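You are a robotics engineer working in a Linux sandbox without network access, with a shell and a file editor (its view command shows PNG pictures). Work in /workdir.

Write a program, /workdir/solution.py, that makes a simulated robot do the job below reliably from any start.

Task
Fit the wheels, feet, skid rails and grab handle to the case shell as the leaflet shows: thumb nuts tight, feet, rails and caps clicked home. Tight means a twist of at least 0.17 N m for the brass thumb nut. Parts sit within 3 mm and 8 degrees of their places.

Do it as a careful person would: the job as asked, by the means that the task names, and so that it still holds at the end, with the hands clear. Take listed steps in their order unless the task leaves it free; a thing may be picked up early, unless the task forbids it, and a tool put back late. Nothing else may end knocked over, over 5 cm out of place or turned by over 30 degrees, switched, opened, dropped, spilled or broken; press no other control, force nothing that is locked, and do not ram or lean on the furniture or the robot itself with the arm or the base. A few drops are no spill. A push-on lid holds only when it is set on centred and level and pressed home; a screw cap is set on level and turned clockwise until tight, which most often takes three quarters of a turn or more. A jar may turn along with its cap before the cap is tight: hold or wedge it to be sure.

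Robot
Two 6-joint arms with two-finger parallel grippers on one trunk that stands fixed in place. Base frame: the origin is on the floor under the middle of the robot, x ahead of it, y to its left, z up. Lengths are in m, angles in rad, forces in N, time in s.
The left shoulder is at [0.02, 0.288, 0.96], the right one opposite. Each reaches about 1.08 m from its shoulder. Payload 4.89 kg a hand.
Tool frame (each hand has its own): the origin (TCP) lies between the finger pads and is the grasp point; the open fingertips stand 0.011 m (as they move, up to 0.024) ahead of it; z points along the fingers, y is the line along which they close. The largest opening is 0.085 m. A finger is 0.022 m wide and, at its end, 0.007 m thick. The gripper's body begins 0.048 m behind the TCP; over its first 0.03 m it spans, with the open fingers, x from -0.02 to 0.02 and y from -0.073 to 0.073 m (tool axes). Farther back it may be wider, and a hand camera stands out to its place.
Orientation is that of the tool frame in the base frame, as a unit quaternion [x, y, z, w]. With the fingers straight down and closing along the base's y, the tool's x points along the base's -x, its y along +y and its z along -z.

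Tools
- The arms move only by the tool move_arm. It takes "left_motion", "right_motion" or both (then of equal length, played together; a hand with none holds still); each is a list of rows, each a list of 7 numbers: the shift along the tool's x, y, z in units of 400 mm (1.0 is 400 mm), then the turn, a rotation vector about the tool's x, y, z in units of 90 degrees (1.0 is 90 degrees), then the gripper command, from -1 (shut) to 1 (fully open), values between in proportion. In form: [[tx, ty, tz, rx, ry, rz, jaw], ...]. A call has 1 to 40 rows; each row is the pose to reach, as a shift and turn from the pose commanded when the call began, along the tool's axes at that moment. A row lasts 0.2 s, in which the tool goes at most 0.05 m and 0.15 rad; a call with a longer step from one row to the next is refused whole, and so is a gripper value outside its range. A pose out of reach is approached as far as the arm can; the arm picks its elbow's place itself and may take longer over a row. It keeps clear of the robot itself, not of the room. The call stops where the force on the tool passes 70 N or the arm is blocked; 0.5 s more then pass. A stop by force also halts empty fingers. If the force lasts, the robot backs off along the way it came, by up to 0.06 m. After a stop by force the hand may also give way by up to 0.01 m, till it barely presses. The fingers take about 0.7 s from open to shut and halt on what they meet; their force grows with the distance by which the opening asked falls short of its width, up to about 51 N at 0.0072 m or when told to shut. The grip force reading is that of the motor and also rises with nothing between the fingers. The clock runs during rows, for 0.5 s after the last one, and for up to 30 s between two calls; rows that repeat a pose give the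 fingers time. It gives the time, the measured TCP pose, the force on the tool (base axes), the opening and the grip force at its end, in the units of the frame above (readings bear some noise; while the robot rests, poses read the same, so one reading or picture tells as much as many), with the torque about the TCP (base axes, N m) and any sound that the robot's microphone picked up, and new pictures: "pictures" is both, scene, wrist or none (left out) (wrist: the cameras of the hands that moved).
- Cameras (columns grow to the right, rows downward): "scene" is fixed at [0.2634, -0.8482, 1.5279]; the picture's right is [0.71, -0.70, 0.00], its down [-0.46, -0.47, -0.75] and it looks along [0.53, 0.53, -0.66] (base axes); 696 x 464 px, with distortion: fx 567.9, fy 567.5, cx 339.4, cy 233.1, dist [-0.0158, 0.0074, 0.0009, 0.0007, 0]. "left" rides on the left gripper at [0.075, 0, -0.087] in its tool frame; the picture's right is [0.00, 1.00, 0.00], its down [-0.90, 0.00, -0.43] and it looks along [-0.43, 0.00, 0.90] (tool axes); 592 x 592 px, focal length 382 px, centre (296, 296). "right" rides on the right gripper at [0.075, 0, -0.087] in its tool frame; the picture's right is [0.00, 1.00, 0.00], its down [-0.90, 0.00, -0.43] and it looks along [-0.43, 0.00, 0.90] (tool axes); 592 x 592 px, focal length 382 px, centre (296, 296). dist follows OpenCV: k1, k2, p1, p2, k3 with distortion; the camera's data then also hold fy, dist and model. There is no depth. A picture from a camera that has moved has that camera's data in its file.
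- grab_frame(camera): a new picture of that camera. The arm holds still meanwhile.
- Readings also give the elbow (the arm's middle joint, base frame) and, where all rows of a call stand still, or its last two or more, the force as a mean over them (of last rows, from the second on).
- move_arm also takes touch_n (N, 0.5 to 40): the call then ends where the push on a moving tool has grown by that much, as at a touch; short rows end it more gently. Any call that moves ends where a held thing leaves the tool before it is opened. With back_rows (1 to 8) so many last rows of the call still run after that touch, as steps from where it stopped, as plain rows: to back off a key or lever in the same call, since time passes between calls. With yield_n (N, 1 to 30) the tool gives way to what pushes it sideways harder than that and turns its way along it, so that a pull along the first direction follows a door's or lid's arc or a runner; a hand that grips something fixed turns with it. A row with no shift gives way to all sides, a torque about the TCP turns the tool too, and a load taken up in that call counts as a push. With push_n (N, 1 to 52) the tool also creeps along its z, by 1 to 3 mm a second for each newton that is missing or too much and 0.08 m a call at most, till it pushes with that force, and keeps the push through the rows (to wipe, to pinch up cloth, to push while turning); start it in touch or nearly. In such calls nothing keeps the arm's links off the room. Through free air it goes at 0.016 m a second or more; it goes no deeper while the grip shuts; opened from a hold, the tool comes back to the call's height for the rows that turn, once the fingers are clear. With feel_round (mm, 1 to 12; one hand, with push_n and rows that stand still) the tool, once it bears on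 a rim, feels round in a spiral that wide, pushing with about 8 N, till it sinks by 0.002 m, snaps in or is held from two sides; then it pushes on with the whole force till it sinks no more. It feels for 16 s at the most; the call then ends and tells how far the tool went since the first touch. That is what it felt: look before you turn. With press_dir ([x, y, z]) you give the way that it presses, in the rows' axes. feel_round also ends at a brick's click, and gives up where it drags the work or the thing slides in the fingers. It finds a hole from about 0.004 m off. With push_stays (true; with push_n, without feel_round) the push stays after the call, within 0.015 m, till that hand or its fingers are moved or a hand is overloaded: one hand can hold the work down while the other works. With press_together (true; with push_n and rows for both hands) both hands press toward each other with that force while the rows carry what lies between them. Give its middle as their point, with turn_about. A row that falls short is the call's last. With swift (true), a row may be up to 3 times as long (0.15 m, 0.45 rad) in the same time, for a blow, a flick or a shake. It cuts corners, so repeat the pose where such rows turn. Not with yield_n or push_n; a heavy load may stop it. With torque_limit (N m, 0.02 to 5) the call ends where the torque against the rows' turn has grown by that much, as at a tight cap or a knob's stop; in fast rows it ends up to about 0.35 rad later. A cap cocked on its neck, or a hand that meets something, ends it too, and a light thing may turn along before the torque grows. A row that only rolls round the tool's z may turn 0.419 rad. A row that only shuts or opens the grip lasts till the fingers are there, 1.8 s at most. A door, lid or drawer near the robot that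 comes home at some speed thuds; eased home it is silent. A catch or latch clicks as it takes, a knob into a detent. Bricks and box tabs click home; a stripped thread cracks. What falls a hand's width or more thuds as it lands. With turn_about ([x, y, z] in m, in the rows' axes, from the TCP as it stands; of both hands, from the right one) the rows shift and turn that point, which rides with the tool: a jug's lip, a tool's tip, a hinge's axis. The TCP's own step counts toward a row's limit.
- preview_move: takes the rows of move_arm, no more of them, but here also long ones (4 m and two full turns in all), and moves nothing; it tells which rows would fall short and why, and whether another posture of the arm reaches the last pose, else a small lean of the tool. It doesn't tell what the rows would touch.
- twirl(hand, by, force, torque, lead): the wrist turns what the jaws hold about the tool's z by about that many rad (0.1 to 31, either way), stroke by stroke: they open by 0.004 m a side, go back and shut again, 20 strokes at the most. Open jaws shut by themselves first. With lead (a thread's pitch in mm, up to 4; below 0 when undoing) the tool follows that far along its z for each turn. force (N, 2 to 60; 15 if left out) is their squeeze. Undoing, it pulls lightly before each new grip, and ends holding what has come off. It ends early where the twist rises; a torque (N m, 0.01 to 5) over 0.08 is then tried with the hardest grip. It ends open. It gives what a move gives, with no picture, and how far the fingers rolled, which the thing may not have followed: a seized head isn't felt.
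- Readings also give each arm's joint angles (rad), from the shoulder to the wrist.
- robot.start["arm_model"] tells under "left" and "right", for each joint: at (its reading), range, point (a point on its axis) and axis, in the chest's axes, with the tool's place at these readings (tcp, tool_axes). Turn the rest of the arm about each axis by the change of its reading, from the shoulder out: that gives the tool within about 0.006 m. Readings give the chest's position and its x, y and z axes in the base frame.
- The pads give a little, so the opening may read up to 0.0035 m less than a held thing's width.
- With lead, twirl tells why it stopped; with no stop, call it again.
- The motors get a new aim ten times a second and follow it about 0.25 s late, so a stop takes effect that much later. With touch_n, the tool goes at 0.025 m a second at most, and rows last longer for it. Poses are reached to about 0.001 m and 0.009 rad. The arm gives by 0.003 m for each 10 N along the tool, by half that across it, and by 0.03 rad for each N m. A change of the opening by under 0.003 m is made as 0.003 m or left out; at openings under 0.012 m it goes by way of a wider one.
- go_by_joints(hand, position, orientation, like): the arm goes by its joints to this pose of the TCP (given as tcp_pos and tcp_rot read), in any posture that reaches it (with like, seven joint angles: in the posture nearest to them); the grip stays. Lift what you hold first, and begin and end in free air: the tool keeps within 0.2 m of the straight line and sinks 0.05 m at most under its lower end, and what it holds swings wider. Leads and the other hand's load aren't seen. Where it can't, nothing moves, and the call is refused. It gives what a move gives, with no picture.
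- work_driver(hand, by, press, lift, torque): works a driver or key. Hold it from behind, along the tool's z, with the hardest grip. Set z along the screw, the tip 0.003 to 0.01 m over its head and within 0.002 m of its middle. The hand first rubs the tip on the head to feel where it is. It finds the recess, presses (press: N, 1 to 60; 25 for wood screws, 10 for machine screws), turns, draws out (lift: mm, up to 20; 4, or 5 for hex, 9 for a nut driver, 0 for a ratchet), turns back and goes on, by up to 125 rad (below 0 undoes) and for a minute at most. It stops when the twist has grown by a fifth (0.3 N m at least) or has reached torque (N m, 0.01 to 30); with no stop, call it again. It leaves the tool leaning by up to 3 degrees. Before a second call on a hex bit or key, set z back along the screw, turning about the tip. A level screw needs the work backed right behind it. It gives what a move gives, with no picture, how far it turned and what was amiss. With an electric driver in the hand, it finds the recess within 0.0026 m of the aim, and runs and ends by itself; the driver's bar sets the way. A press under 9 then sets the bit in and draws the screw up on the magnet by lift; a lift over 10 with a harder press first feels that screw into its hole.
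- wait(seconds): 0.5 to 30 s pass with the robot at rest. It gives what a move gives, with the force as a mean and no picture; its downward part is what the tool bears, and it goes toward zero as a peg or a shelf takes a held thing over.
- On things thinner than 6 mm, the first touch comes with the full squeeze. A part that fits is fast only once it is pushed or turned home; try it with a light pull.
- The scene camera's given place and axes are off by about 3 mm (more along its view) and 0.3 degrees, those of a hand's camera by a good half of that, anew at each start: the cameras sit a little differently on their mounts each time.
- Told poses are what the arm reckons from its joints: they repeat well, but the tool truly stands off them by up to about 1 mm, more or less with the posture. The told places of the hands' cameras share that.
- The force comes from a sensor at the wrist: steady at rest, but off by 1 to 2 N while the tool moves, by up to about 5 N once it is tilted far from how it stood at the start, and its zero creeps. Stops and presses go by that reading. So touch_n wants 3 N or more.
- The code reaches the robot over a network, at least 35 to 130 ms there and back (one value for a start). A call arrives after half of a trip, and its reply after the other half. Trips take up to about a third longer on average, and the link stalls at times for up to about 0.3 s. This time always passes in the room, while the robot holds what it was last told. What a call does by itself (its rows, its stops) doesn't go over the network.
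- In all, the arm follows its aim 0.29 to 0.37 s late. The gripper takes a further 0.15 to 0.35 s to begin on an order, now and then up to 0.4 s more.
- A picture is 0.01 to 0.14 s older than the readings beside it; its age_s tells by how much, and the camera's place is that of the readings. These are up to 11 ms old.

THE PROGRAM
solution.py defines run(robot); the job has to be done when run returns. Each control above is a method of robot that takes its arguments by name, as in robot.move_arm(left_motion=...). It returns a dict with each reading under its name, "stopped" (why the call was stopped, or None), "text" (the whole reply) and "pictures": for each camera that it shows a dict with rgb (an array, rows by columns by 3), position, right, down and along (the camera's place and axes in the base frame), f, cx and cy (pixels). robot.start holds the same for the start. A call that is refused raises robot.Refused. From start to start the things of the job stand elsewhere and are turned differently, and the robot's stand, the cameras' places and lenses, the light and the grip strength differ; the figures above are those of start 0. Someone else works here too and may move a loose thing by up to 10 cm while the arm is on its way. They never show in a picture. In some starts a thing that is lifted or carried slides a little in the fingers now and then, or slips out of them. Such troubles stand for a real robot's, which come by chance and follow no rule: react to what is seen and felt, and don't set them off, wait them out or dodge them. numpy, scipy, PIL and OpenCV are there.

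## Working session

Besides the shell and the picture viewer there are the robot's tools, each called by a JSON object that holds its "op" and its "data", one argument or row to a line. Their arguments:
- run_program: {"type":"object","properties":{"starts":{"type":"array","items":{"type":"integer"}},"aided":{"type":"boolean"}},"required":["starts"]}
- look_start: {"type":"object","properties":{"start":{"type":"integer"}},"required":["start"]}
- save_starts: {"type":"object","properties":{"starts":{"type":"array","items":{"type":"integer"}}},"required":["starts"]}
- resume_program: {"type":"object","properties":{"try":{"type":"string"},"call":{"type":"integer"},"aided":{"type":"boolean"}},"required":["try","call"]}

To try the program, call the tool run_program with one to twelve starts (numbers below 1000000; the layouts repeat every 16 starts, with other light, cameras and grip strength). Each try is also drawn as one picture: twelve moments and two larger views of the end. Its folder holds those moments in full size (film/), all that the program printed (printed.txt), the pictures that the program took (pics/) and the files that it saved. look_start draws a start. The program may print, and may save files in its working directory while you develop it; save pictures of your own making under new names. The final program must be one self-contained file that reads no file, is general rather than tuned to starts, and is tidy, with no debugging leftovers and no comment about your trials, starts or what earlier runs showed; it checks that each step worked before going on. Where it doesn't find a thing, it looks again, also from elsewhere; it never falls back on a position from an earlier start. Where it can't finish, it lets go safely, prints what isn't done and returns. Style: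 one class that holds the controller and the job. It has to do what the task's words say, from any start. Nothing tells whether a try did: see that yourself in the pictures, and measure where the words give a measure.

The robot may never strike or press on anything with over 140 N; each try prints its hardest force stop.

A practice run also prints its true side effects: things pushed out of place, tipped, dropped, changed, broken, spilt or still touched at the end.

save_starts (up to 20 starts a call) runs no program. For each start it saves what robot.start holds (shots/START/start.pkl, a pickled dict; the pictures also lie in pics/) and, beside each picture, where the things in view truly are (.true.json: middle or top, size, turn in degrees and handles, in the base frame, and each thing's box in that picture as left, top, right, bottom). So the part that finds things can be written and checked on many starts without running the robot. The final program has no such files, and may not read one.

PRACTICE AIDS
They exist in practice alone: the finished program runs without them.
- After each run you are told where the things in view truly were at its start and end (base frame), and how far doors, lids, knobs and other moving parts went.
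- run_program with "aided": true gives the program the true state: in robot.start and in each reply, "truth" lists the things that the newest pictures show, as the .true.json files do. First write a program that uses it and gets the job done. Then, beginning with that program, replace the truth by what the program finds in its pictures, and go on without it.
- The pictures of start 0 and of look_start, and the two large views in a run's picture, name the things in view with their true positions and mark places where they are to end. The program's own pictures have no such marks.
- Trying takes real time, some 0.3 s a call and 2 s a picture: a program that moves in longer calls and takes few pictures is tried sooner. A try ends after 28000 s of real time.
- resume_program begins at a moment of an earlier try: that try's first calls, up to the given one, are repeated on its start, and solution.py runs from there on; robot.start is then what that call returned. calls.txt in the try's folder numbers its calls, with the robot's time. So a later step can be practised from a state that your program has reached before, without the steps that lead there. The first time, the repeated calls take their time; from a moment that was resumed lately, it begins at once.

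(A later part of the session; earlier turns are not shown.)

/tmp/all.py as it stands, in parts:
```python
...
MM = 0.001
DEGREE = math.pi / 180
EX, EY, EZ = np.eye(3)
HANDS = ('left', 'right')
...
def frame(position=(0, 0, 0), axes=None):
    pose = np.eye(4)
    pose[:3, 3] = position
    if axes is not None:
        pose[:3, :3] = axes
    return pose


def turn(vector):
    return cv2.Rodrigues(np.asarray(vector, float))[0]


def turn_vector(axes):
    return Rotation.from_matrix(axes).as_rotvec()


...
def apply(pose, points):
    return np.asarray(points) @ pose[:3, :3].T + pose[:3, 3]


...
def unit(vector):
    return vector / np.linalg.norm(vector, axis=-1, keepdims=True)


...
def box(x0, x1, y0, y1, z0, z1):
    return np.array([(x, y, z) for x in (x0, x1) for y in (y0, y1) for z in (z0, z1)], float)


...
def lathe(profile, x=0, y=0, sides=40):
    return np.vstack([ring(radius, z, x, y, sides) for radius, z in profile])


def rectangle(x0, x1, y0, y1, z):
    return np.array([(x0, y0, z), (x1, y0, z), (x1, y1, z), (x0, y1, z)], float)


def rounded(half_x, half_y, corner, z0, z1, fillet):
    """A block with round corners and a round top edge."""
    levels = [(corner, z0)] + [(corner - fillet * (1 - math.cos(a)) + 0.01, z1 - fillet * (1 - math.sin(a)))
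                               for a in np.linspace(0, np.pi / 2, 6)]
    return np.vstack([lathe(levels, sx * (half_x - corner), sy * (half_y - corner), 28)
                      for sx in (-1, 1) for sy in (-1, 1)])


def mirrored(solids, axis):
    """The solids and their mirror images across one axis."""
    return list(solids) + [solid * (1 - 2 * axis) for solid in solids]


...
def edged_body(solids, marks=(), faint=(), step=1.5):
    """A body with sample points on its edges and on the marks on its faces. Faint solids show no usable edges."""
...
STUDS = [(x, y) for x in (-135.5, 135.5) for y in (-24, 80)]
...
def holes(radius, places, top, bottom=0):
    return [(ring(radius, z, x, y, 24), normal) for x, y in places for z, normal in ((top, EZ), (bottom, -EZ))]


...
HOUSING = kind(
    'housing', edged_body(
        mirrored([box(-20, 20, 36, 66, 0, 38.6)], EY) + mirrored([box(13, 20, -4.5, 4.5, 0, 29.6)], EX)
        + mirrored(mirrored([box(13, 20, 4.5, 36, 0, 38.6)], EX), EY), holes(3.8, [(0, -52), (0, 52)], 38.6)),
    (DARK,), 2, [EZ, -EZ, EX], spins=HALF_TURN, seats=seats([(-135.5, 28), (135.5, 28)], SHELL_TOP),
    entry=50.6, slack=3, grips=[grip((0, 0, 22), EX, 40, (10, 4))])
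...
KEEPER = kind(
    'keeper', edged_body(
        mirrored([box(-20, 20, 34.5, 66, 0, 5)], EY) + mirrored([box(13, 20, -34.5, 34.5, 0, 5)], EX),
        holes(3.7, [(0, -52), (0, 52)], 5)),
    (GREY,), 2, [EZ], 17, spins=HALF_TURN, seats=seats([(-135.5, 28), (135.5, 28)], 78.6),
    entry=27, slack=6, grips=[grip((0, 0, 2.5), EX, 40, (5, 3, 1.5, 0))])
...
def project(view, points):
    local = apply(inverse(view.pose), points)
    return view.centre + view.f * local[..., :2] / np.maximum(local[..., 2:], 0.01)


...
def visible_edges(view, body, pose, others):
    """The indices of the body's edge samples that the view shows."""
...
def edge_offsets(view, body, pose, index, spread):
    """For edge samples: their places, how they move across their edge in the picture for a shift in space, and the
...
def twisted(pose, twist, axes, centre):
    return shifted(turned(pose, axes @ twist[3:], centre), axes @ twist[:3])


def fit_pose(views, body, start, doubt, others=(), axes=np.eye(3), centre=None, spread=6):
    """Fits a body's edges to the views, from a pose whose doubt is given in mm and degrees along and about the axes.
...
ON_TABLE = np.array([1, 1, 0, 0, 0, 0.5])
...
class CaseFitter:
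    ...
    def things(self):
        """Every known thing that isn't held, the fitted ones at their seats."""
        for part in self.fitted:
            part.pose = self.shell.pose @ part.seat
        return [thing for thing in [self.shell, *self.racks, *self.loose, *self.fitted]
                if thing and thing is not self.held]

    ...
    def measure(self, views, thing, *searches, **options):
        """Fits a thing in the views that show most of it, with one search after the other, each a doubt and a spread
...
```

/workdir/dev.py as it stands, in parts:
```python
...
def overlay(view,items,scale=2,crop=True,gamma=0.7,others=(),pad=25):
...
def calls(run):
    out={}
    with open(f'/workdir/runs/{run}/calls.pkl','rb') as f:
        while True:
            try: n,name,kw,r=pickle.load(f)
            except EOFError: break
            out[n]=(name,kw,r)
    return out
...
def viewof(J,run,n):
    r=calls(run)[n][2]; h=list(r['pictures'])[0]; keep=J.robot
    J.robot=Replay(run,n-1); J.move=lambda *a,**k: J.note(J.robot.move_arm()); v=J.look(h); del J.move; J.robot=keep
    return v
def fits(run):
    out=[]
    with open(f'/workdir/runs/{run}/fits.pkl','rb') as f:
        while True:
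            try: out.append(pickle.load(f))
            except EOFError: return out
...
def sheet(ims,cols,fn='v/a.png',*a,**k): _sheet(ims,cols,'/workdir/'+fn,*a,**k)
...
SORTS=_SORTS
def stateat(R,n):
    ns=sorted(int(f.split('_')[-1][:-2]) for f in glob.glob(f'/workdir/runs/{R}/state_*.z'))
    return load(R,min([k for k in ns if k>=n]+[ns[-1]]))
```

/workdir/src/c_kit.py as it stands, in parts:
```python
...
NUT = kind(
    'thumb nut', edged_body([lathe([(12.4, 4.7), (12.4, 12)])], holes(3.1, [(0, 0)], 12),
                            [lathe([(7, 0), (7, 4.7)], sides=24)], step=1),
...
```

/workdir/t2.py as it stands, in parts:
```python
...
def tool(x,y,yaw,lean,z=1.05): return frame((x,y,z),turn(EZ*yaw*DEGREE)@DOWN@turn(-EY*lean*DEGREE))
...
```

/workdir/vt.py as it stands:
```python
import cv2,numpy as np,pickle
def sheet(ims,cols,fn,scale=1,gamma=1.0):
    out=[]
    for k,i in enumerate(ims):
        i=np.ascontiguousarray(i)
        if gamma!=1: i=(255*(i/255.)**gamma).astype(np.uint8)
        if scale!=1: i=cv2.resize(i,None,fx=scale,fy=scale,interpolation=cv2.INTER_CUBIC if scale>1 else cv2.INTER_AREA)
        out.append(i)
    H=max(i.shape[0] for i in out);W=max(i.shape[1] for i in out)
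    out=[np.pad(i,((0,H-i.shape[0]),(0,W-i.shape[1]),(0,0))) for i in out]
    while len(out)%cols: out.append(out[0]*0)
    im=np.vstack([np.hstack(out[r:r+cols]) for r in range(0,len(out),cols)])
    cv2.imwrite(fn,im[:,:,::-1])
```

View /workdir/v/a.png

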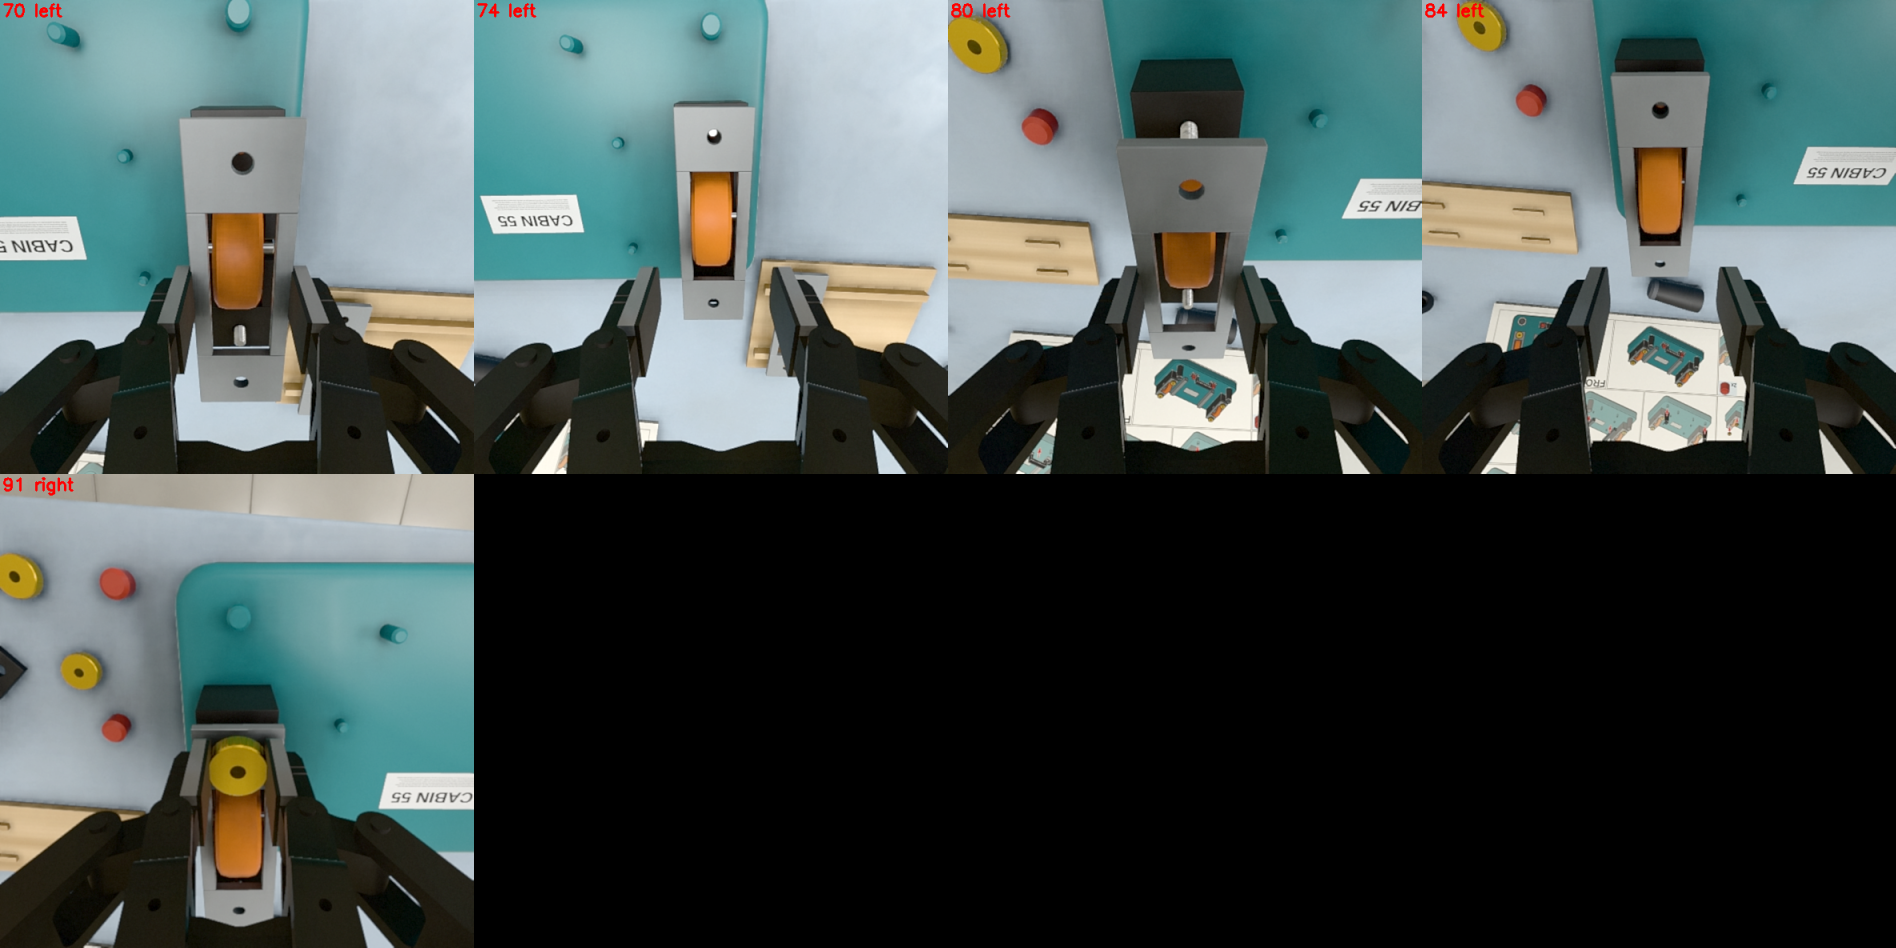

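```bash
cd /workdir && cat > t.py <<'E'
from dev import *
R='012_start19'
F=fits(R)
ims=[]
STUD=edged_body([lathe([(2.9,78),(2.9,89.8),(2.1,90.6)],sides=16)],step=0.5)
for n,tag,name,h,W,pose,start,cam in F:
    if tag=='shell' and n in (22,32,43,53,63,70,80,74):
        J=stateat(R,n); v=viewof(J,R,n)
        for x,y in STUDS:
            P=pose@frame((x*MM,y*MM,0)); c=project(v,apply(P,(0,0,0.086)))
            if (c>25).all() and (c<567).all() and np.linalg.norm(P[:2,3]-v.tool[:2,3])<0.1:
                lo=(c-22).astype(int); s=6
                im=cv2.resize(v.rgb[lo[1]:lo[1]+44,lo[0]:lo[0]+44],None,fx=s,fy=s,interpolation=cv2.INTER_CUBIC)
                for w in project(v,apply(P,STUD.points[visible_edges(v,STUD,P,[])])):
                    p=((w-lo+.5)*s-.5).round().astype(int)
                    if (p>=0).all() and (p<44*s).all(): im[p[1]:p[1]+2,p[0]:p[0]+2]=(255,0,0)
                cv2.putText(im,f'{n} {h} {x} {y} {1000*np.linalg.norm(apply(P,(0,0,0.086))-v.pose[:3,3])/v.f:.2f}',(3,14),0,0.5,(0,255,0),1); ims.append(im)
sheet(ims,6)
E
python t.py
```

```text
(no output)
```

View /workdir/v/a.png

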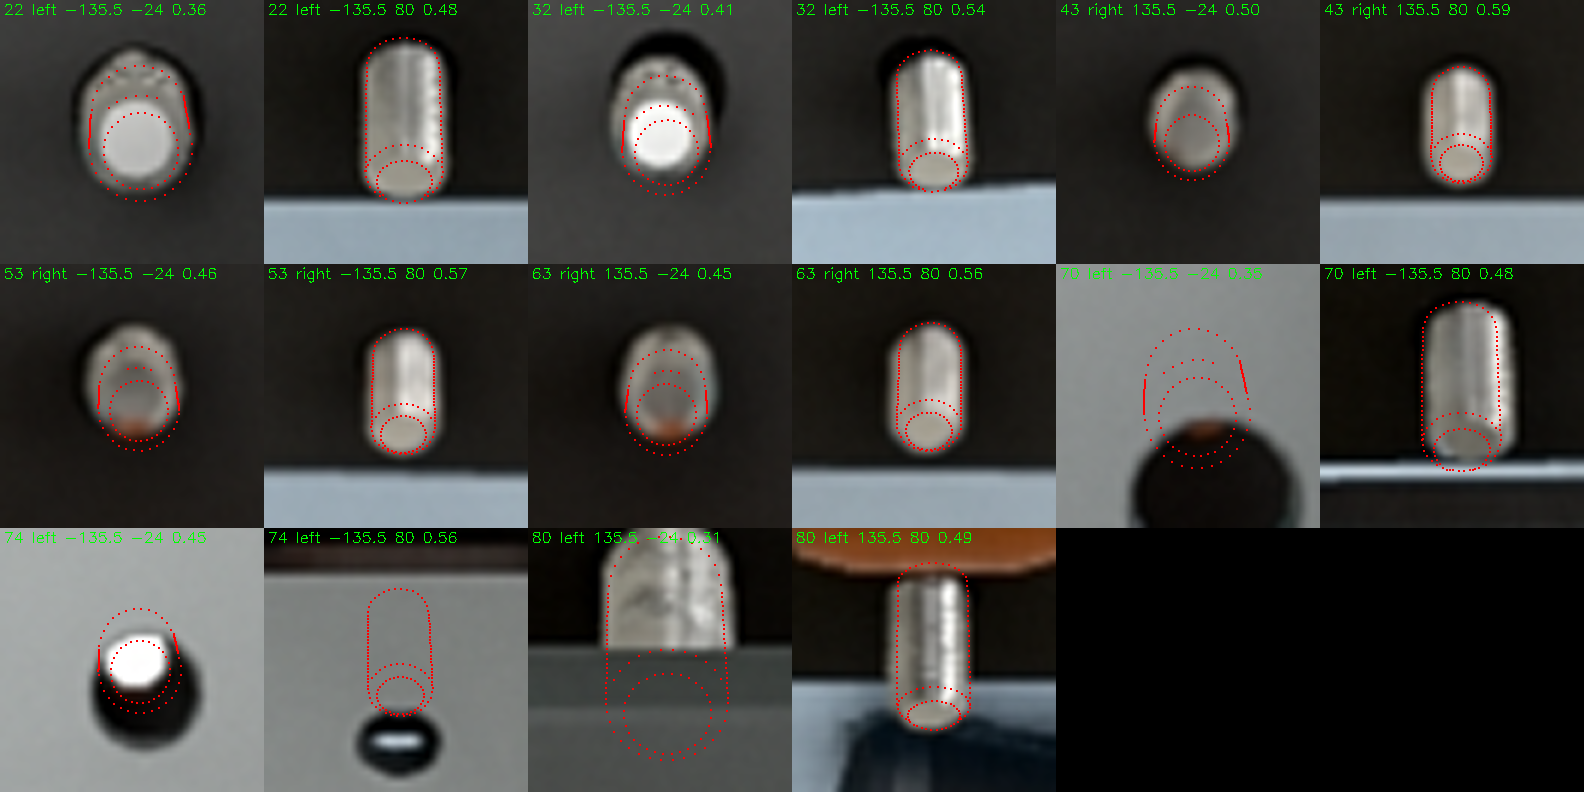

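```bash
cd /workdir && cat > cal.py <<'E'
from dev import *
def bundle(items, make, p0, prior, iters=(4,3,2,1.5,1.5,1.5), step=0.2):
    """items: (view, pose, screens, doubt6, use) ; make(params)->list of (body, boost, key)"""
    names=list(p0); p=np.array([p0[k] for k in names],float); poses=[it[1] for it in items]; tw=np.zeros((len(items),6))
    for spread in iters:
        base=make(dict(zip(names,p))); D=[]
        for i in range(len(p)):
            q=p.copy(); q[i]+=step; D.append(make(dict(zip(names,q))))
        from scipy.spatial import cKDTree
        B=[]
        for b,(body,boost,key) in enumerate(base):
            Bk=[]
            for d in D:
                o=d[b][0]; T=cKDTree(np.c_[o.points/MM,o.tangents**2*2]); j=T.query(np.c_[body.points/MM,body.tangents**2*2])[1]
                Bk.append((o.points[j]-body.points)/step)
            B.append(np.stack(Bk,-1))
        N=np.diag(1/np.array([prior.get(k,1.) for k in names])**2); g=-N@(p-np.array([p0[k] for k in names])); keep=[]
        for n,((v,start,screens,doubt,use),pose) in enumerate(zip(items,poses)):
            A=[];y=[]
            for (body,boost,key),Bk in zip(base,B):
                if not use(key): continue
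                idx=visible_edges(v,body,pose,list(screens)+[(o,pose,-0.15*MM) for o,_,_ in base if o is not body])
                if len(idx)<5: continue
                pts,sl,off,st=edge_offsets(v,body,pose,idx,spread)
                w=np.minimum(st*boost/18,1)**2*body.weights[idx]/(1+(off/(0.4*spread))**2)**2
                s=np.sqrt(w*min(1,30/max(w.sum(),1)))/(0.25*spread)
                A.append(np.c_[sl,np.cross(pts-pose[:3,3],sl),np.einsum('ni,ij,njk->nk',sl,pose[:3,:3],Bk[idx])]*s[:,None]); y.append(off*s)
            if not A: keep.append(None); continue
            A=np.vstack(A);y=np.concatenate(y); S=np.diag(1/(np.array(doubt)*np.repeat([MM,DEGREE],3))**2)
            H=A.T@A; H[:6,:6]+=S; b=A.T@y; b[:6]-=S@tw[n]; Hi=np.linalg.inv(H[:6,:6])
            N+=H[6:,6:]-H[6:,:6]@Hi@H[:6,6:]; g+=b[6:]-H[6:,:6]@Hi@b[:6]; keep.append((Hi,H[:6,6:],b[:6]))
        dp=np.linalg.solve(N,g); p+=dp
        for n,k in enumerate(keep):
            if k: tw[n]+=k[0]@(k[2]-k[1]@dp); poses[n]=twisted(items[n][1],tw[n],np.eye(3),items[n][1][:3,3])
    sd=np.sqrt(np.diag(np.linalg.inv(N)))
    print('  '.join(f'{k}={a:.2f}±{s:.2f}' for k,a,s in zip(names,p,sd))); print('twist mean',tw.mean(0)*1000,'sd',tw.std(0)*1000)
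    return dict(zip(names,p)),poses
def shell_items(runs):
    items=[]
    for R in runs:
        done=set()
        for n,tag,name,h,W,pose,start,cam in fits(R):
            if name=='shell' and n not in done:
                done.add(n); J=stateat(R,n); v=viewof(J,R,n); J.shell.pose=pose
                pose,m=J.measure([v],J.shell,(2*ON_TABLE,6),(10*ON_TABLE,30))
                if m<0.75: continue
                J.shell.pose=pose; sc=J.screens(J.shell)
                sc=[(o.sort.body,o.pose,0.5*MM) for o in J.things() if o is not J.shell and o.sort is not HOUSING]+[(HOUSING.body,o.pose,-0.5*MM) for o in J.fitted if o.sort is HOUSING]
                sc+=[(SORTS[f[2]].body,f[5],MM) for f in fits(R) if f[0]==n and f[1]=='in hand']
                ok=sum(o.sort is HOUSING for o in J.fitted)>0 and not any(o.sort is KEEPER for o in J.fitted) and not any(f[0]==n and f[1]=='in hand' and f[2]=='housing' for f in fits(R))
                items.append((v,pose,sc,(3,3,0.6,0.08,0.08,1),(lambda ok: lambda key: key!='stud' or ok)(ok)))
    return items
E
cat > t.py <<'E'
from cal import *
items=shell_items(['012_start19','011_start19','009_start3']); print(len(items))
def peg(r,top,places,z0=40,c=1): return edged_body([lathe([(r,z0),(r,top-c),(r-c,top)],x,y,16) for x,y in places],step=0.7)
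def make(p):
    return [(edged_body([rounded(p['hx'],p['hy'],p['cr'],0,p['h'],5.7)],step=3),1,'out'),
     (edged_body([box(-1,1,0,1,1,2)],[(rectangle(-p['lx'],p['lx'],p['l0'],p['l1'],p['lz']),EZ)]),1,'label'),
     (peg(p['sr'],p['sz'],[(s*p['sx'],y) for s in (-1,1) for y in (p['s0'],p['s1'])],80,0.8),1,'stud'),
     (peg(p['fr'],p['fz'],[(s*p['fx'],p['fy']) for s in (-1,1)],44),2,'foot'),
     (peg(p['hr'],p['hz'],[(s*p['hpx'],p['hpy']) for s in (-1,1)],44),2,'handle'),
     (peg(p['rr'],p['rz'],[(s*p['rx'],y) for s in (-1,1) for y in (p['r0'],p['r1'])],42),2,'rail')]
p0=dict(hx=170,hy=102,cr=23,h=39.2,lx=35.2,l0=25,l1=55.3,lz=40,sr=3,sz=90.6,sx=135.5,s0=-24.7,s1=80,fr=6,fz=51.6,fx=135.5,fy=-77,hr=3.8,hz=54.3,hpx=54.1,hpy=-68,rr=3,rz=46.4,rx=72.2,r0=-12,r1=68)
p,poses=bundle(items,make,p0,dict(cr=2))
pickle.dump((p,poses),open('/tmp/b.pkl','wb'))
ims=[]
for k in (2,5,8,12):
    v=items[k][0]
    for x,y,z in [(s*p['fx'],p['fy'],48) for s in (-1,1)]+[(s*p['hpx'],p['hpy'],50) for s in (-1,1)]+[(s*p['rx'],p['r0'],44) for s in (-1,1)]+[(s*p['rx'],p['r1'],44) for s in (-1,1)]+[(s*p['sx'],p['s0'],87) for s in (-1,1)]:
        c=project(v,apply(poses[k],np.array([x,y,z])*MM))
        if (c>25).all() and (c<567).all() and v.labels[int(c[1]),int(c[0])]:
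            lo=(c-22).astype(int); s=5; im=v.rgb[lo[1]:lo[1]+44,lo[0]:lo[0]+44].astype(float); im=np.clip((im-im.mean((0,1)))*(3 if z<80 else 1)+128,0,255).astype(np.uint8)
            im=cv2.resize(im,None,fx=s,fy=s,interpolation=cv2.INTER_CUBIC)
            for body,_,_ in make(p)[2:]:
                for w in project(v,apply(poses[k],body.points[visible_edges(v,body,poses[k],[])])):
                    q=((w-lo+.5)*s-.5).round().astype(int)
                    if (q>=0).all() and (q<44*s).all(): im[q[1]:q[1]+2,q[0]:q[0]+2]=(255,0,0)
            ims.append(im)
sheet(ims[:21],7)
E
time python t.py
```

```text
45
hx=168.43±0.09  hy=101.25±0.06  cr=21.56±0.09  h=41.54±0.09  lx=34.96±0.02  l0=24.72±0.04  l1=54.91±0.05  lz=42.29±0.06  sr=3.09±0.01  sz=91.13±0.07  sx=134.10±0.07  s0=-23.81±0.04  s1=80.45±0.08  fr=5.69±0.01  fz=53.92±0.08  fx=134.02±0.07  fy=-75.88±0.05  hr=3.92±0.01  hz=57.60±0.05  hpx=54.11±0.04  hpy=-67.45±0.04  rr=3.06±0.01  rz=49.19±0.04  rx=71.80±0.05  r0=-11.84±0.03  r1=67.29±0.05
twist mean [-0.83  0.15 -0.06 -0.09  0.17  0.67] sd [0.38 1.14 0.54 1.29 1.35 2.56]
real	0m27.287s
user	0m26.531s
sys	0m0.449s
```

View /workdir/v/a.png

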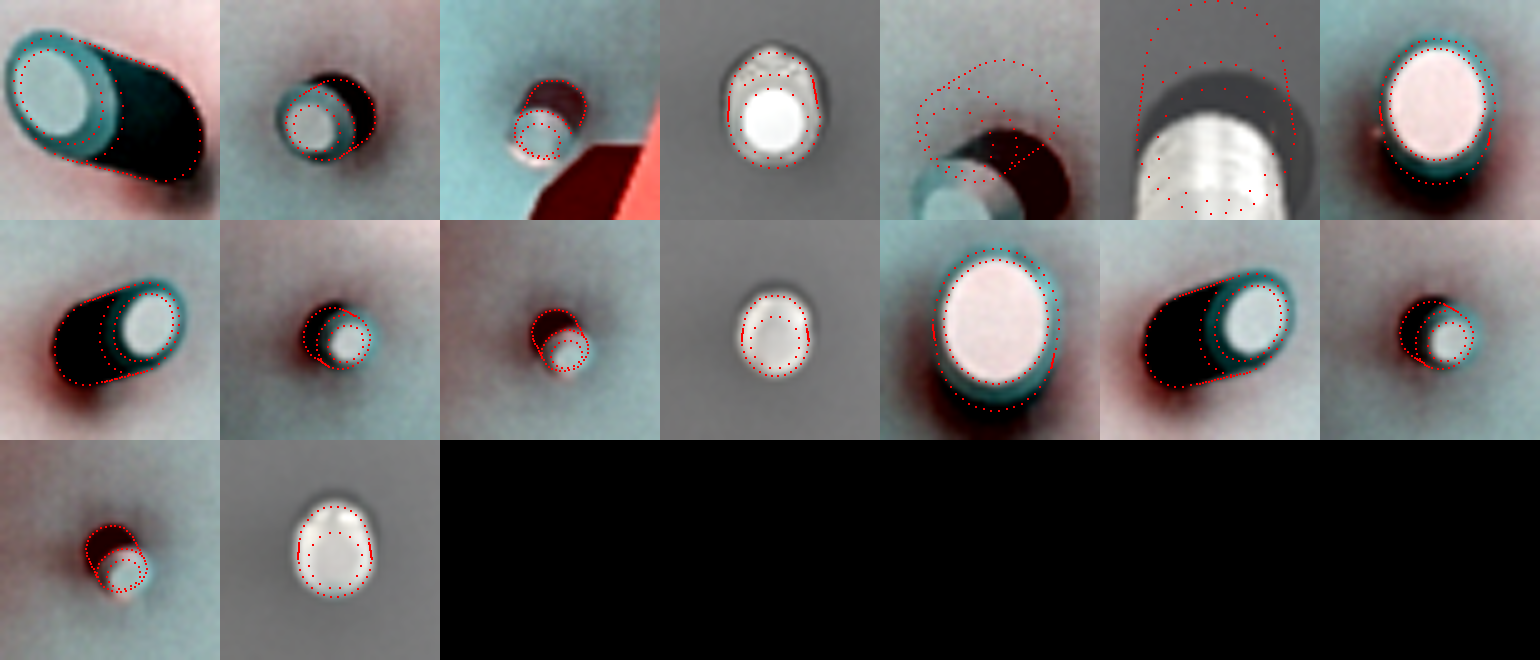

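```bash
cd /workdir && python - <<'E'
s=open('t.py').read()
s=s.replace("print(len(items))","items=[(a,b,c,(3,3,2.5,0.1,0.1,1),e) for a,b,c,d,e in items]; print(len(items))")
s=s.replace("def peg(r,top,places,z0=40,c=1): return edged_body([lathe([(r,z0),(r,top-c),(r-c,top)],x,y,16) for x,y in places],step=0.7)",
"""def peg(r,top,places,z0=40,c=1,l=None):
    b=edged_body([lathe([(r,z0),(r,top-(l or c)),(r-c,top)],x,y,16) for x,y in places],step=0.7); return b""")
s=s.replace("p['s1'])],80,0.8)","p['s1'])],80,p['sc'],2)").replace("for s in (-1,1)],44),2,'foot'","for s in (-1,1)],40,p['fc'],3),2,'foot'").replace("for s in (-1,1)],44),2,'handle'","for s in (-1,1)],40,p['hc'],3),2,'handle'").replace("p['r1'])],42)","p['r1'])],40,p['rc'],2)")
s=s.replace("p0=dict(","p0=dict(sc=1,fc=1.3,hc=1.3,rc=1,").replace("dict(cr=2)","dict(cr=2,hx=0.02,hy=0.05,lz=0.01)").replace("(2,5,8,12)","(2,8,12,16)")
open('t.py','w').write(s)
E
sed -i 's/if m<0.75: continue/if m<0.85: continue/' cal.py; python t.py
```

```text
24
sc=1.09±0.02  fc=0.48±0.02  hc=1.28±0.02  rc=1.31±0.02  hx=170.01±0.02  hy=101.93±0.03  cr=21.85±0.14  h=40.06±0.09  lx=35.33±0.02  l0=25.19±0.04  l1=55.73±0.04  lz=40.00±0.01  sr=3.13±0.01  sz=91.13±0.08  sx=135.46±0.03  s0=-24.17±0.04  s1=80.28±0.08  fr=5.16±0.01  fz=53.74±0.09  fx=135.38±0.03  fy=-76.15±0.04  hr=4.00±0.01  hz=55.13±0.08  hpx=54.17±0.03  hpy=-68.07±0.03  rr=3.23±0.01  rz=47.78±0.05  rx=72.62±0.02  r0=-11.71±0.04  r1=68.18±0.05
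twist mean [-0.56 -0.13  0.1  -0.37  0.38  0.6 ] sd [0.33 0.17 0.96 1.63 1.79 1.76]
```

View /workdir/v/a.png

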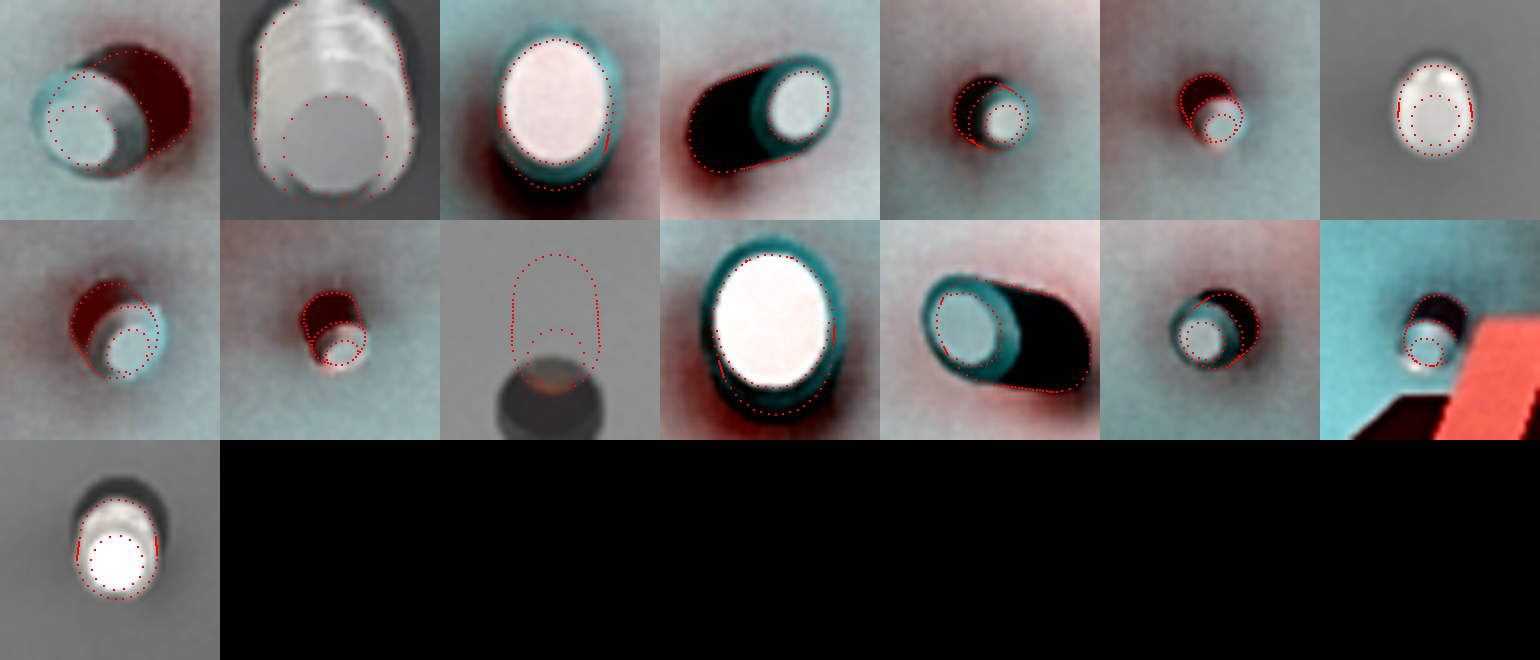

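```bash
cd /workdir && cat > t.py <<'E'
from dev import *
def pose(r,h): return frame(r[h+'_tcp_pos'],Rotation.from_quat(r[h+'_tcp_rot']).as_matrix())
R='009_start3'; C=calls(R)
for R in ('010_start19','012_start19'):
  C=calls(R)
  if R[:3]=='010': cmd={h:pose(C[0][2],h) for h in HANDS}
  for n in sorted(C):
    a,k,r=C[n]
    if a!='move_arm' or (R[:3]=='010' and n>12) or n>52: continue
    h='left' if 'left_motion' in k else 'right'; row=np.array(k[h+'_motion'][-1]); old=cmd[h]
    cmd[h]=cmd[h]@frame(row[:3]*.4,turn(row[3:6]*math.pi/2)); m=pose(r,h)
    if r['stopped']:
        d=unit(cmd[h][:3,3]-old[:3,3]); cmd[h]=frame(old[:3,3]+d*(d@(m[:3,3]-old[:3,3])),cmd[h][:3,:3])
    print(n,h[0],len(k[h+'_motion']),'move',((cmd[h]-old)[:3,3]*1000).round(0),'err',((m-cmd[h])[:3,3]*1000).round(1),np.degrees(turn_vector(m[:3,:3]@cmd[h][:3,:3].T)).round(2),bool(r['stopped']))
E
python t.py
```

```text
1 l 13 move [-237.  229.   28.] err [ 0.2 -0.2  0. ] [-0.  0. -0.] False
2 r 18 move [ 28. 214.  34.] err [ 0.2 -0.1 -0.5] [-0.15 -0.06  0.08] False
3 r 20 move [70. -0.  0.] err [ 0.2 -0.  -0.1] [0.02 0.23 0.03] False
4 r 13 move [ -70. -250.   -0.] err [ 0.2 -0.3  0.3] [ 0.11  0.02 -0.3 ] False
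5 r 20 move [110.   1.  -0.] err [ 0.2 -0.   0. ] [-0.01  0.03  0.19] False
6 r 14 move [-111. -271.    0.] err [-0.2 -0.1  0.3] [-0.07  0.18 -0.1 ] False
7 r 19 move [91. -0.  0.] err [ 0.5 -0.   0.1] [0.14 0.15 0.08] False
8 r 13 move [-331.   50.   -1.] err [0.7 0.  0. ] [-0.2   0.26  0.08] False
9 l 21 move [ 240. -390.    0.] err [-0.3 -0.2  0. ] [0.15 0.06 0.08] False
10 l 21 move [ 90. -60.   0.] err [-0.2  0.1 -0.3] [-0.25 -0.05 -0.1 ] False
11 l 15 move [-91. 320.   1.] err [-0.4  0.2  0.1] [ 0.11 -0.02 -0.18] False
12 l 19 move [101. -40.  -2.] err [-0.7  0.2  0.1] [ 0.1  -0.17 -0.04] False
13 l 17 move [ -43. -168. -153.] err [ 0.2 -0.1  0.3] [-0.09  0.09 -0.1 ] False
14 l 9 move [-35.  10. -93.] err [ 0.2 -0.2  0.1] [ 0.02  0.07 -0.08] False
15 l 8 move [ -0.   0. -30.] err [ 0.  -0.5  0.1] [ 0.12 -0.05 -0.05] False
16 l 3 move [0. 0. 0.] err [ 0.  -0.4  0.2] [ 0.13  0.06 -0.05] False
17 l 17 move [ 113. -199.  116.] err [-0.7  0.1 -0.1] [ 0.26 -0.03  0.01] False
18 l 5 move [  2.   0. -20.] err [-0.3 -0.3  0.1] [-0.18  0.21 -0.21] False
19 l 20 move [  0.   0. -56.] err [ 0.3 -0.3 -0. ] [-0.32 -0.09  0.04] True
20 l 1 move [0. 0. 0.] err [ 0.3 -0.3 -0. ] [-0.32 -0.09  0.04] False
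21 l 6 move [ 0. -0. 60.] err [-0.5  0.2  0.1] [-0.32 -0.09  0.04] False
22 l 3 move [0. 0. 0.] err [-0.4  0.2 -0. ] [-0.32 -0.09  0.04] False
23 l 20 move [-20. -58. 132.] err [-0.4 -0.3  0.2] [-0.18  0.    0.11] False
24 l 4 move [-0.  1.  0.] err [-0.3 -0.1  0.3] [-0.05  0.08  0.1 ] False
25 l 16 move [20. 56.  0.] err [0.  0.1 0.5] [-0.4   0.07 -0.19] False
26 l 7 move [  -0.    1. -163.] err [ 0.  -0.7  0.1] [-0.06  0.08  0.21] False
27 l 8 move [ -0.  -0. -30.] err [-0.2 -0.4  1. ] [ 0.07 -0.26  0.03] False
28 l 3 move [0. 0. 0.] err [-0.2 -0.4  1. ] [ 0.07 -0.26  0.03] False
29 l 14 move [-81.  12.   1.] err [ 0.7  1.2 -0.1] [ 0.06 -0.06  1.13] False
30 l 1 move [0. 0. 0.] err [-0.3  0.2 -0.1] [ 0.06 -0.17 -0.01] False
31 l 7 move [ 0.  0. 80.] err [-0.6 -0.2  0.3] [ 0.06 -0.05 -0.01] False
32 l 3 move [0. 0. 0.] err [-0.5 -0.2  0.5] [ 0.06 -0.17 -0.01] False
33 l 30 move [-296.  514.  155.] err [ 0.4  0.2 -0.3] [-0.05  0.17 -0.13] False
34 r 39 move [ 312.  692. -149.] err [-1.8  0.4 -3.4] [-0.09  0.15  0.08] False
35 r 10 move [-37.  -1. -93.] err [-2.2  0.1 -2.5] [-0.08  0.03  0.04] False
36 r 8 move [  0.   0. -31.] err [-2.2 -0.1 -2.2] [ 0.04 -0.08  0.01] False
37 r 3 move [0. 0. 0.] err [-2.4 -0.3 -2.2] [-0.32  0.25  0.01] False
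38 r 19 move [  44. -374.  113.] err [-1.2  0.5 -2.2] [-0.14  0.06  0.41] False
39 r 5 move [  0.   1. -18.] err [-1.1 -0.3 -1.4] [0.06 0.26 0.08] False
40 r 20 move [ 0.  0. -7.] err [-1.6 -0.2 -0. ] [ 0.26  0.53 -0.23] True
41 r 1 move [0. 0. 0.] err [-1.6 -0.2 -0. ] [ 0.26  0.42 -0.23] False
42 r 5 move [-0.  0. 60.] err [-0.8  0.1  0.2] [ 0.26  0.42 -0.23] False
43 r 3 move [0. 0. 0.] err [-0.9  0.1  0.1] [ 0.26  0.42 -0.23] False
44 r 14 move [ 150. -209.  -36.] err [-1.9  0.1 -1. ] [-0.08  0.19 -0.35] False
45 r 8 move [-43.   1. -42.] err [-1.8  0.2 -0.3] [-0.08  0.41 -0.14] False
46 r 8 move [  0.   0. -31.] err [-1.9 -0.1 -0.6] [-0.07  0.64  0.08] False
47 r 3 move [0. 0. 0.] err [-2.  -0.2 -0.4] [ 0.27  0.29 -0.04] False
48 r 22 move [-125.  479.   91.] err [-0.3  0.9  0.3] [-0.03  0.46 -0.25] False
49 r 5 move [  1.  -2. -18.] err [-0.4  0.7  0.8] [-0.04  0.22 -0.1 ] False
50 r 15 move [  0.   0. -36.] err [-1.4  0.6 -0. ] [-0.15  0.23  0.1 ] True
51 r 1 move [0. 0. 0.] err [-0.6 -0.   1. ] [-0.15  0.23  0.1 ] False
52 r 6 move [-0. -0. 60.] err [-0.2  0.1  1. ] [-0.15  0.23  0.1 ] False
```

```bash
cd /workdir && cat >> cal.py <<'E'
def part_items(runs,name,tags=('gripped','seen','in hand'),lo=0,hi=10**9):
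    items=[]
    for R in runs:
        for n,tag,nm,h,W,pose,start,cam in fits(R):
            if nm==name and tag in tags and lo<=n<=hi:
                J=stateat(R,n); v=viewof(J,R,n); b=SORTS[name].body
                pose,e=fit_pose([v],b,pose,(1,1,4,0.5,0.5,1) if tag=='in hand' else (1,1,0.5,0.1,0.1,1),spread=12)
                items.append((v,pose,[],(3,3,3,2,2,2) if tag=='in hand' else (3,3,0.6,0.1,0.1,2),lambda k:True))
    return items
E
cat > t.py <<'E'
from cal import *
runs=['012_start19','009_start3']
def make(p): return [(edged_body(mirrored([box(-p['w'], p['w'], p['i'], p['l'], 0, p['h'])], EY) + mirrored([box(p['j'], p['w'], -p['i'], p['i'], 0, p['h'])], EX), holes(p['r'], [(0, -p['s']), (0, p['s'])], p['h']),step=1),1,'')]
bundle(part_items(runs,'keeper'),make,dict(w=20,i=34.5,l=66,h=5,j=13,r=3.7,s=52),dict(w=0.02))
def make(p): return [(edged_body(mirrored([box(-p['w'], p['w'], p['i'], p['l'], 0, p['h'])], EY) + mirrored([box(p['j'], p['w'], -p['n'], p['n'], 0, p['d'])], EX)
        + mirrored(mirrored([box(p['j'], p['w'], p['n'], p['i'], 0, p['h'])], EX), EY), holes(p['r'], [(0, -p['s']), (0, p['s'])], p['h']),step=1),1,'')]
bundle(part_items(runs,'housing'),make,dict(w=20,i=36,l=66,h=38.6,j=13,r=3.8,s=52,n=4.5,d=29.6),dict(w=0.02))
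def make(p): return [(edged_body([lathe([(p['r'], p['b']), (p['r'], p['h'])])], holes(p['o'], [(0, 0)], p['h']),[lathe([(7, 0), (7, 4.7)], sides=24)], step=1),1,'')]
it=part_items(runs,'thumb nut',hi=92)
p,P=bundle(it,make,dict(r=12.4,b=4.7,h=12,o=3.1),dict(h=0.02))
sheet([overlay(i[0],[(make(p)[0][0],q)],5,pad=15) for i,q in zip(it,P)],4)
E
python t.py
```

```text
w=20.00±0.02  i=34.69±0.05  l=66.25±0.08  h=4.45±0.06  j=13.09±0.02  r=3.81±0.03  s=52.18±0.08
twist mean [ 0.22  0.02  0.21 -0.06  1.18 -0.09] sd [0.05 0.02 0.28 1.25 1.11 0.3 ]
w=20.00±0.02  i=36.34±0.05  l=66.06±0.07  h=38.32±0.11  j=13.13±0.02  r=4.03±0.03  s=52.30±0.07  n=4.70±0.11  d=29.64±0.67
twist mean [-0.01 -0.02  0.04 -0.62  3.26  0.08] sd [0.04 0.02 0.08 0.57 3.45 0.34]
r=12.44±0.05  b=4.96±0.11  h=12.00±0.02  o=3.23±0.04
twist mean [-0.2  -0.01  0.17  0.59  5.31 -1.19] sd [0.18 0.02 0.19 1.18 5.47 2.31]
```

View /workdir/v/a.png

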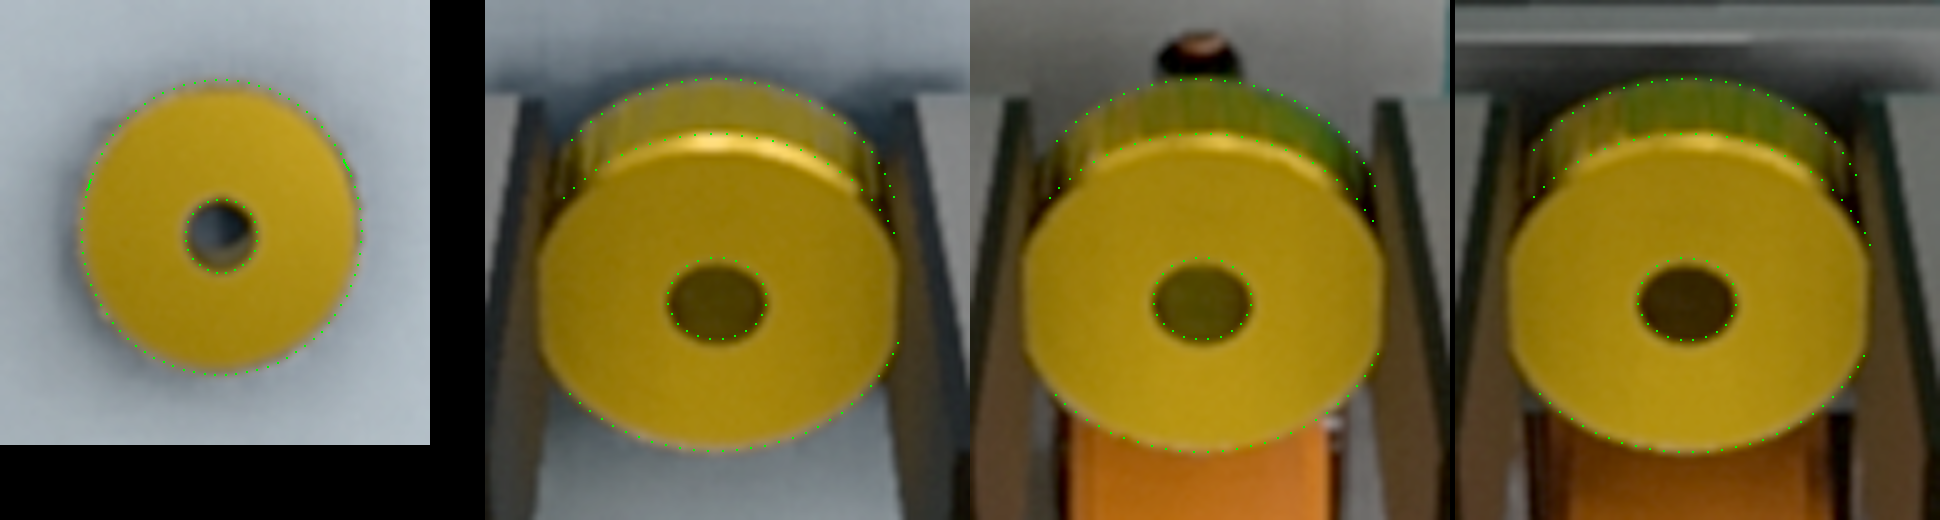

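```bash
cd /workdir && cat > t.py <<'E'
from cal import *
runs=['012_start19']
def make(p): return [(edged_body([lathe([(p['r'], p['b']), (p['r'], p['h']-p['c']),(p['r']-p['d'],p['h'])])], holes(p['o'], [(0, 0)], p['h']),[lathe([(7, 0), (7, 4.7)], sides=24)], step=1),1,'')]
it=part_items(runs,'thumb nut',hi=92)
p,P=bundle(it,make,dict(r=12.4,b=4.7,h=12,o=3.1,c=0.8,d=0.8),dict(h=0.02),iters=(2,2,1.5,1.5,1.5),step=0.05)
ims=[overlay(i[0],[(make(p)[0][0],q)],3,pad=15) for i,q in zip(it,P)][:3]
items=shell_items(['012_start19','011_start19','009_start3']); items=[(a,b,c,(3,3,2.5,0.1,0.1,1),e) for a,b,c,d,e in items]
def peg(r,top,places,z0=40,c=1,l=None): return edged_body([lathe([(r,z0),(r,top-(l or c)),(r-c,top)],x,y,16) for x,y in places],step=0.7)
def make(p):
    return [(edged_body([rounded(p['hx'],p['hy'],p['cr'],0,p['h'],p['fil'])],step=3),1,'out'),
     (edged_body([box(-1,1,0,1,1,2)],[(rectangle(-p['lx'],p['lx'],p['l0'],p['l1'],p['lz']),EZ)]),1,'label'),
     (peg(p['sr'],p['sz'],[(s*p['sx'],y) for s in (-1,1) for y in (p['s0'],p['s1'])],80,p['sc'],p['sl']),1,'stud'),
     (peg(p['fr'],p['fz'],[(s*p['fx'],p['fy']) for s in (-1,1)],40,p['fc'],p['fl']),2,'foot'),
     (peg(p['hr'],p['hz'],[(s*p['hpx'],p['hpy']) for s in (-1,1)],40,p['hc'],p['hl']),2,'handle'),
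     (peg(p['rr'],p['rz'],[(s*p['rx'],y) for s in (-1,1) for y in (p['r0'],p['r1'])],40,p['rc'],p['rl']),2,'rail')]
p0=dict(sc=1.1,fc=1.3,hc=1.3,rc=1.3,sl=1.5,fl=1.5,hl=1.5,rl=1.5,fil=5.7,hx=170,hy=102,cr=22,h=40,lx=35.3,l0=25.2,l1=55.7,lz=40,sr=3.1,sz=91.1,sx=135.5,s0=-24.2,s1=80.2,fr=6,fz=54,fx=135.5,fy=-76.1,hr=4,hz=55.2,hpx=54.2,hpy=-68,rr=3.2,rz=47.8,rx=72.6,r0=-11.8,r1=68.2)
p,poses=bundle(items,make,p0,dict(cr=2,hx=0.02,hy=0.05,lz=0.01,h=0.02),iters=(3,2,1.5,1.5,1.5),step=0.1)
for k in (2,8,12,16):
    v=items[k][0]
    for x,y,z in [(s*p['fx'],p['fy'],48) for s in (-1,1)]+[(s*p['hpx'],p['hpy'],50) for s in (-1,1)]+[(s*p['rx'],p['r0'],44) for s in (-1,1)]:
        c=project(v,apply(poses[k],np.array([x,y,z])*MM))
        if (c>25).all() and (c<567).all() and v.labels[int(c[1]),int(c[0])]:
            lo=(c-22).astype(int); s=6; im=v.rgb[lo[1]:lo[1]+44,lo[0]:lo[0]+44].astype(float); im=np.clip((im-im.mean((0,1)))*(3 if z<80 else 1)+128,0,255).astype(np.uint8)
            im=cv2.resize(im,None,fx=s,fy=s,interpolation=cv2.INTER_CUBIC)
            for body,_,_ in make(p)[2:]:
                for w in project(v,apply(poses[k],body.points[visible_edges(v,body,poses[k],[])])):
                    q=((w-lo+.5)*s-.5).round().astype(int)
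                    if (q>=0).all() and (q<44*s).all(): im[q[1]:q[1]+2,q[0]:q[0]+2]=(255,0,0)
            ims.append(im)
sheet(ims[:12],6)
E
python t.py
```

```text
r=12.54±0.06  b=4.08±0.19  h=12.00±0.02  o=3.27±0.03  c=0.95±0.20  d=0.49±0.07
twist mean [ 0.25 -0.04  0.1  -0.45 13.89 -0.03] sd [ 0.31  0.09  0.29  1.03 13.71  2.48]
sc=0.99±0.02  fc=1.19±0.02  hc=1.23±0.02  rc=1.37±0.02  sl=1.87±0.11  fl=4.83±0.18  hl=2.51±0.10  rl=1.82±0.06  fil=6.49±0.14  hx=170.00±0.02  hy=101.97±0.04  cr=21.52±0.14  h=40.00±0.02  lx=35.28±0.02  l0=24.88±0.04  l1=55.39±0.04  lz=40.00±0.01  sr=3.12±0.01  sz=91.26±0.09  sx=135.36±0.04  s0=-24.34±0.04  s1=79.79±0.07  fr=5.93±0.01  fz=53.97±0.10  fx=135.50±0.03  fy=-75.96±0.04  hr=3.96±0.01  hz=55.56±0.09  hpx=54.17±0.03  hpy=-68.18±0.03  rr=3.24±0.01  rz=47.96±0.06  rx=72.57±0.03  r0=-11.89±0.03  r1=67.91±0.05
twist mean [-0.32 -0.05  0.36 -0.39  0.86  0.87] sd [0.24 0.13 0.65 1.53 1.65 1.42]
```

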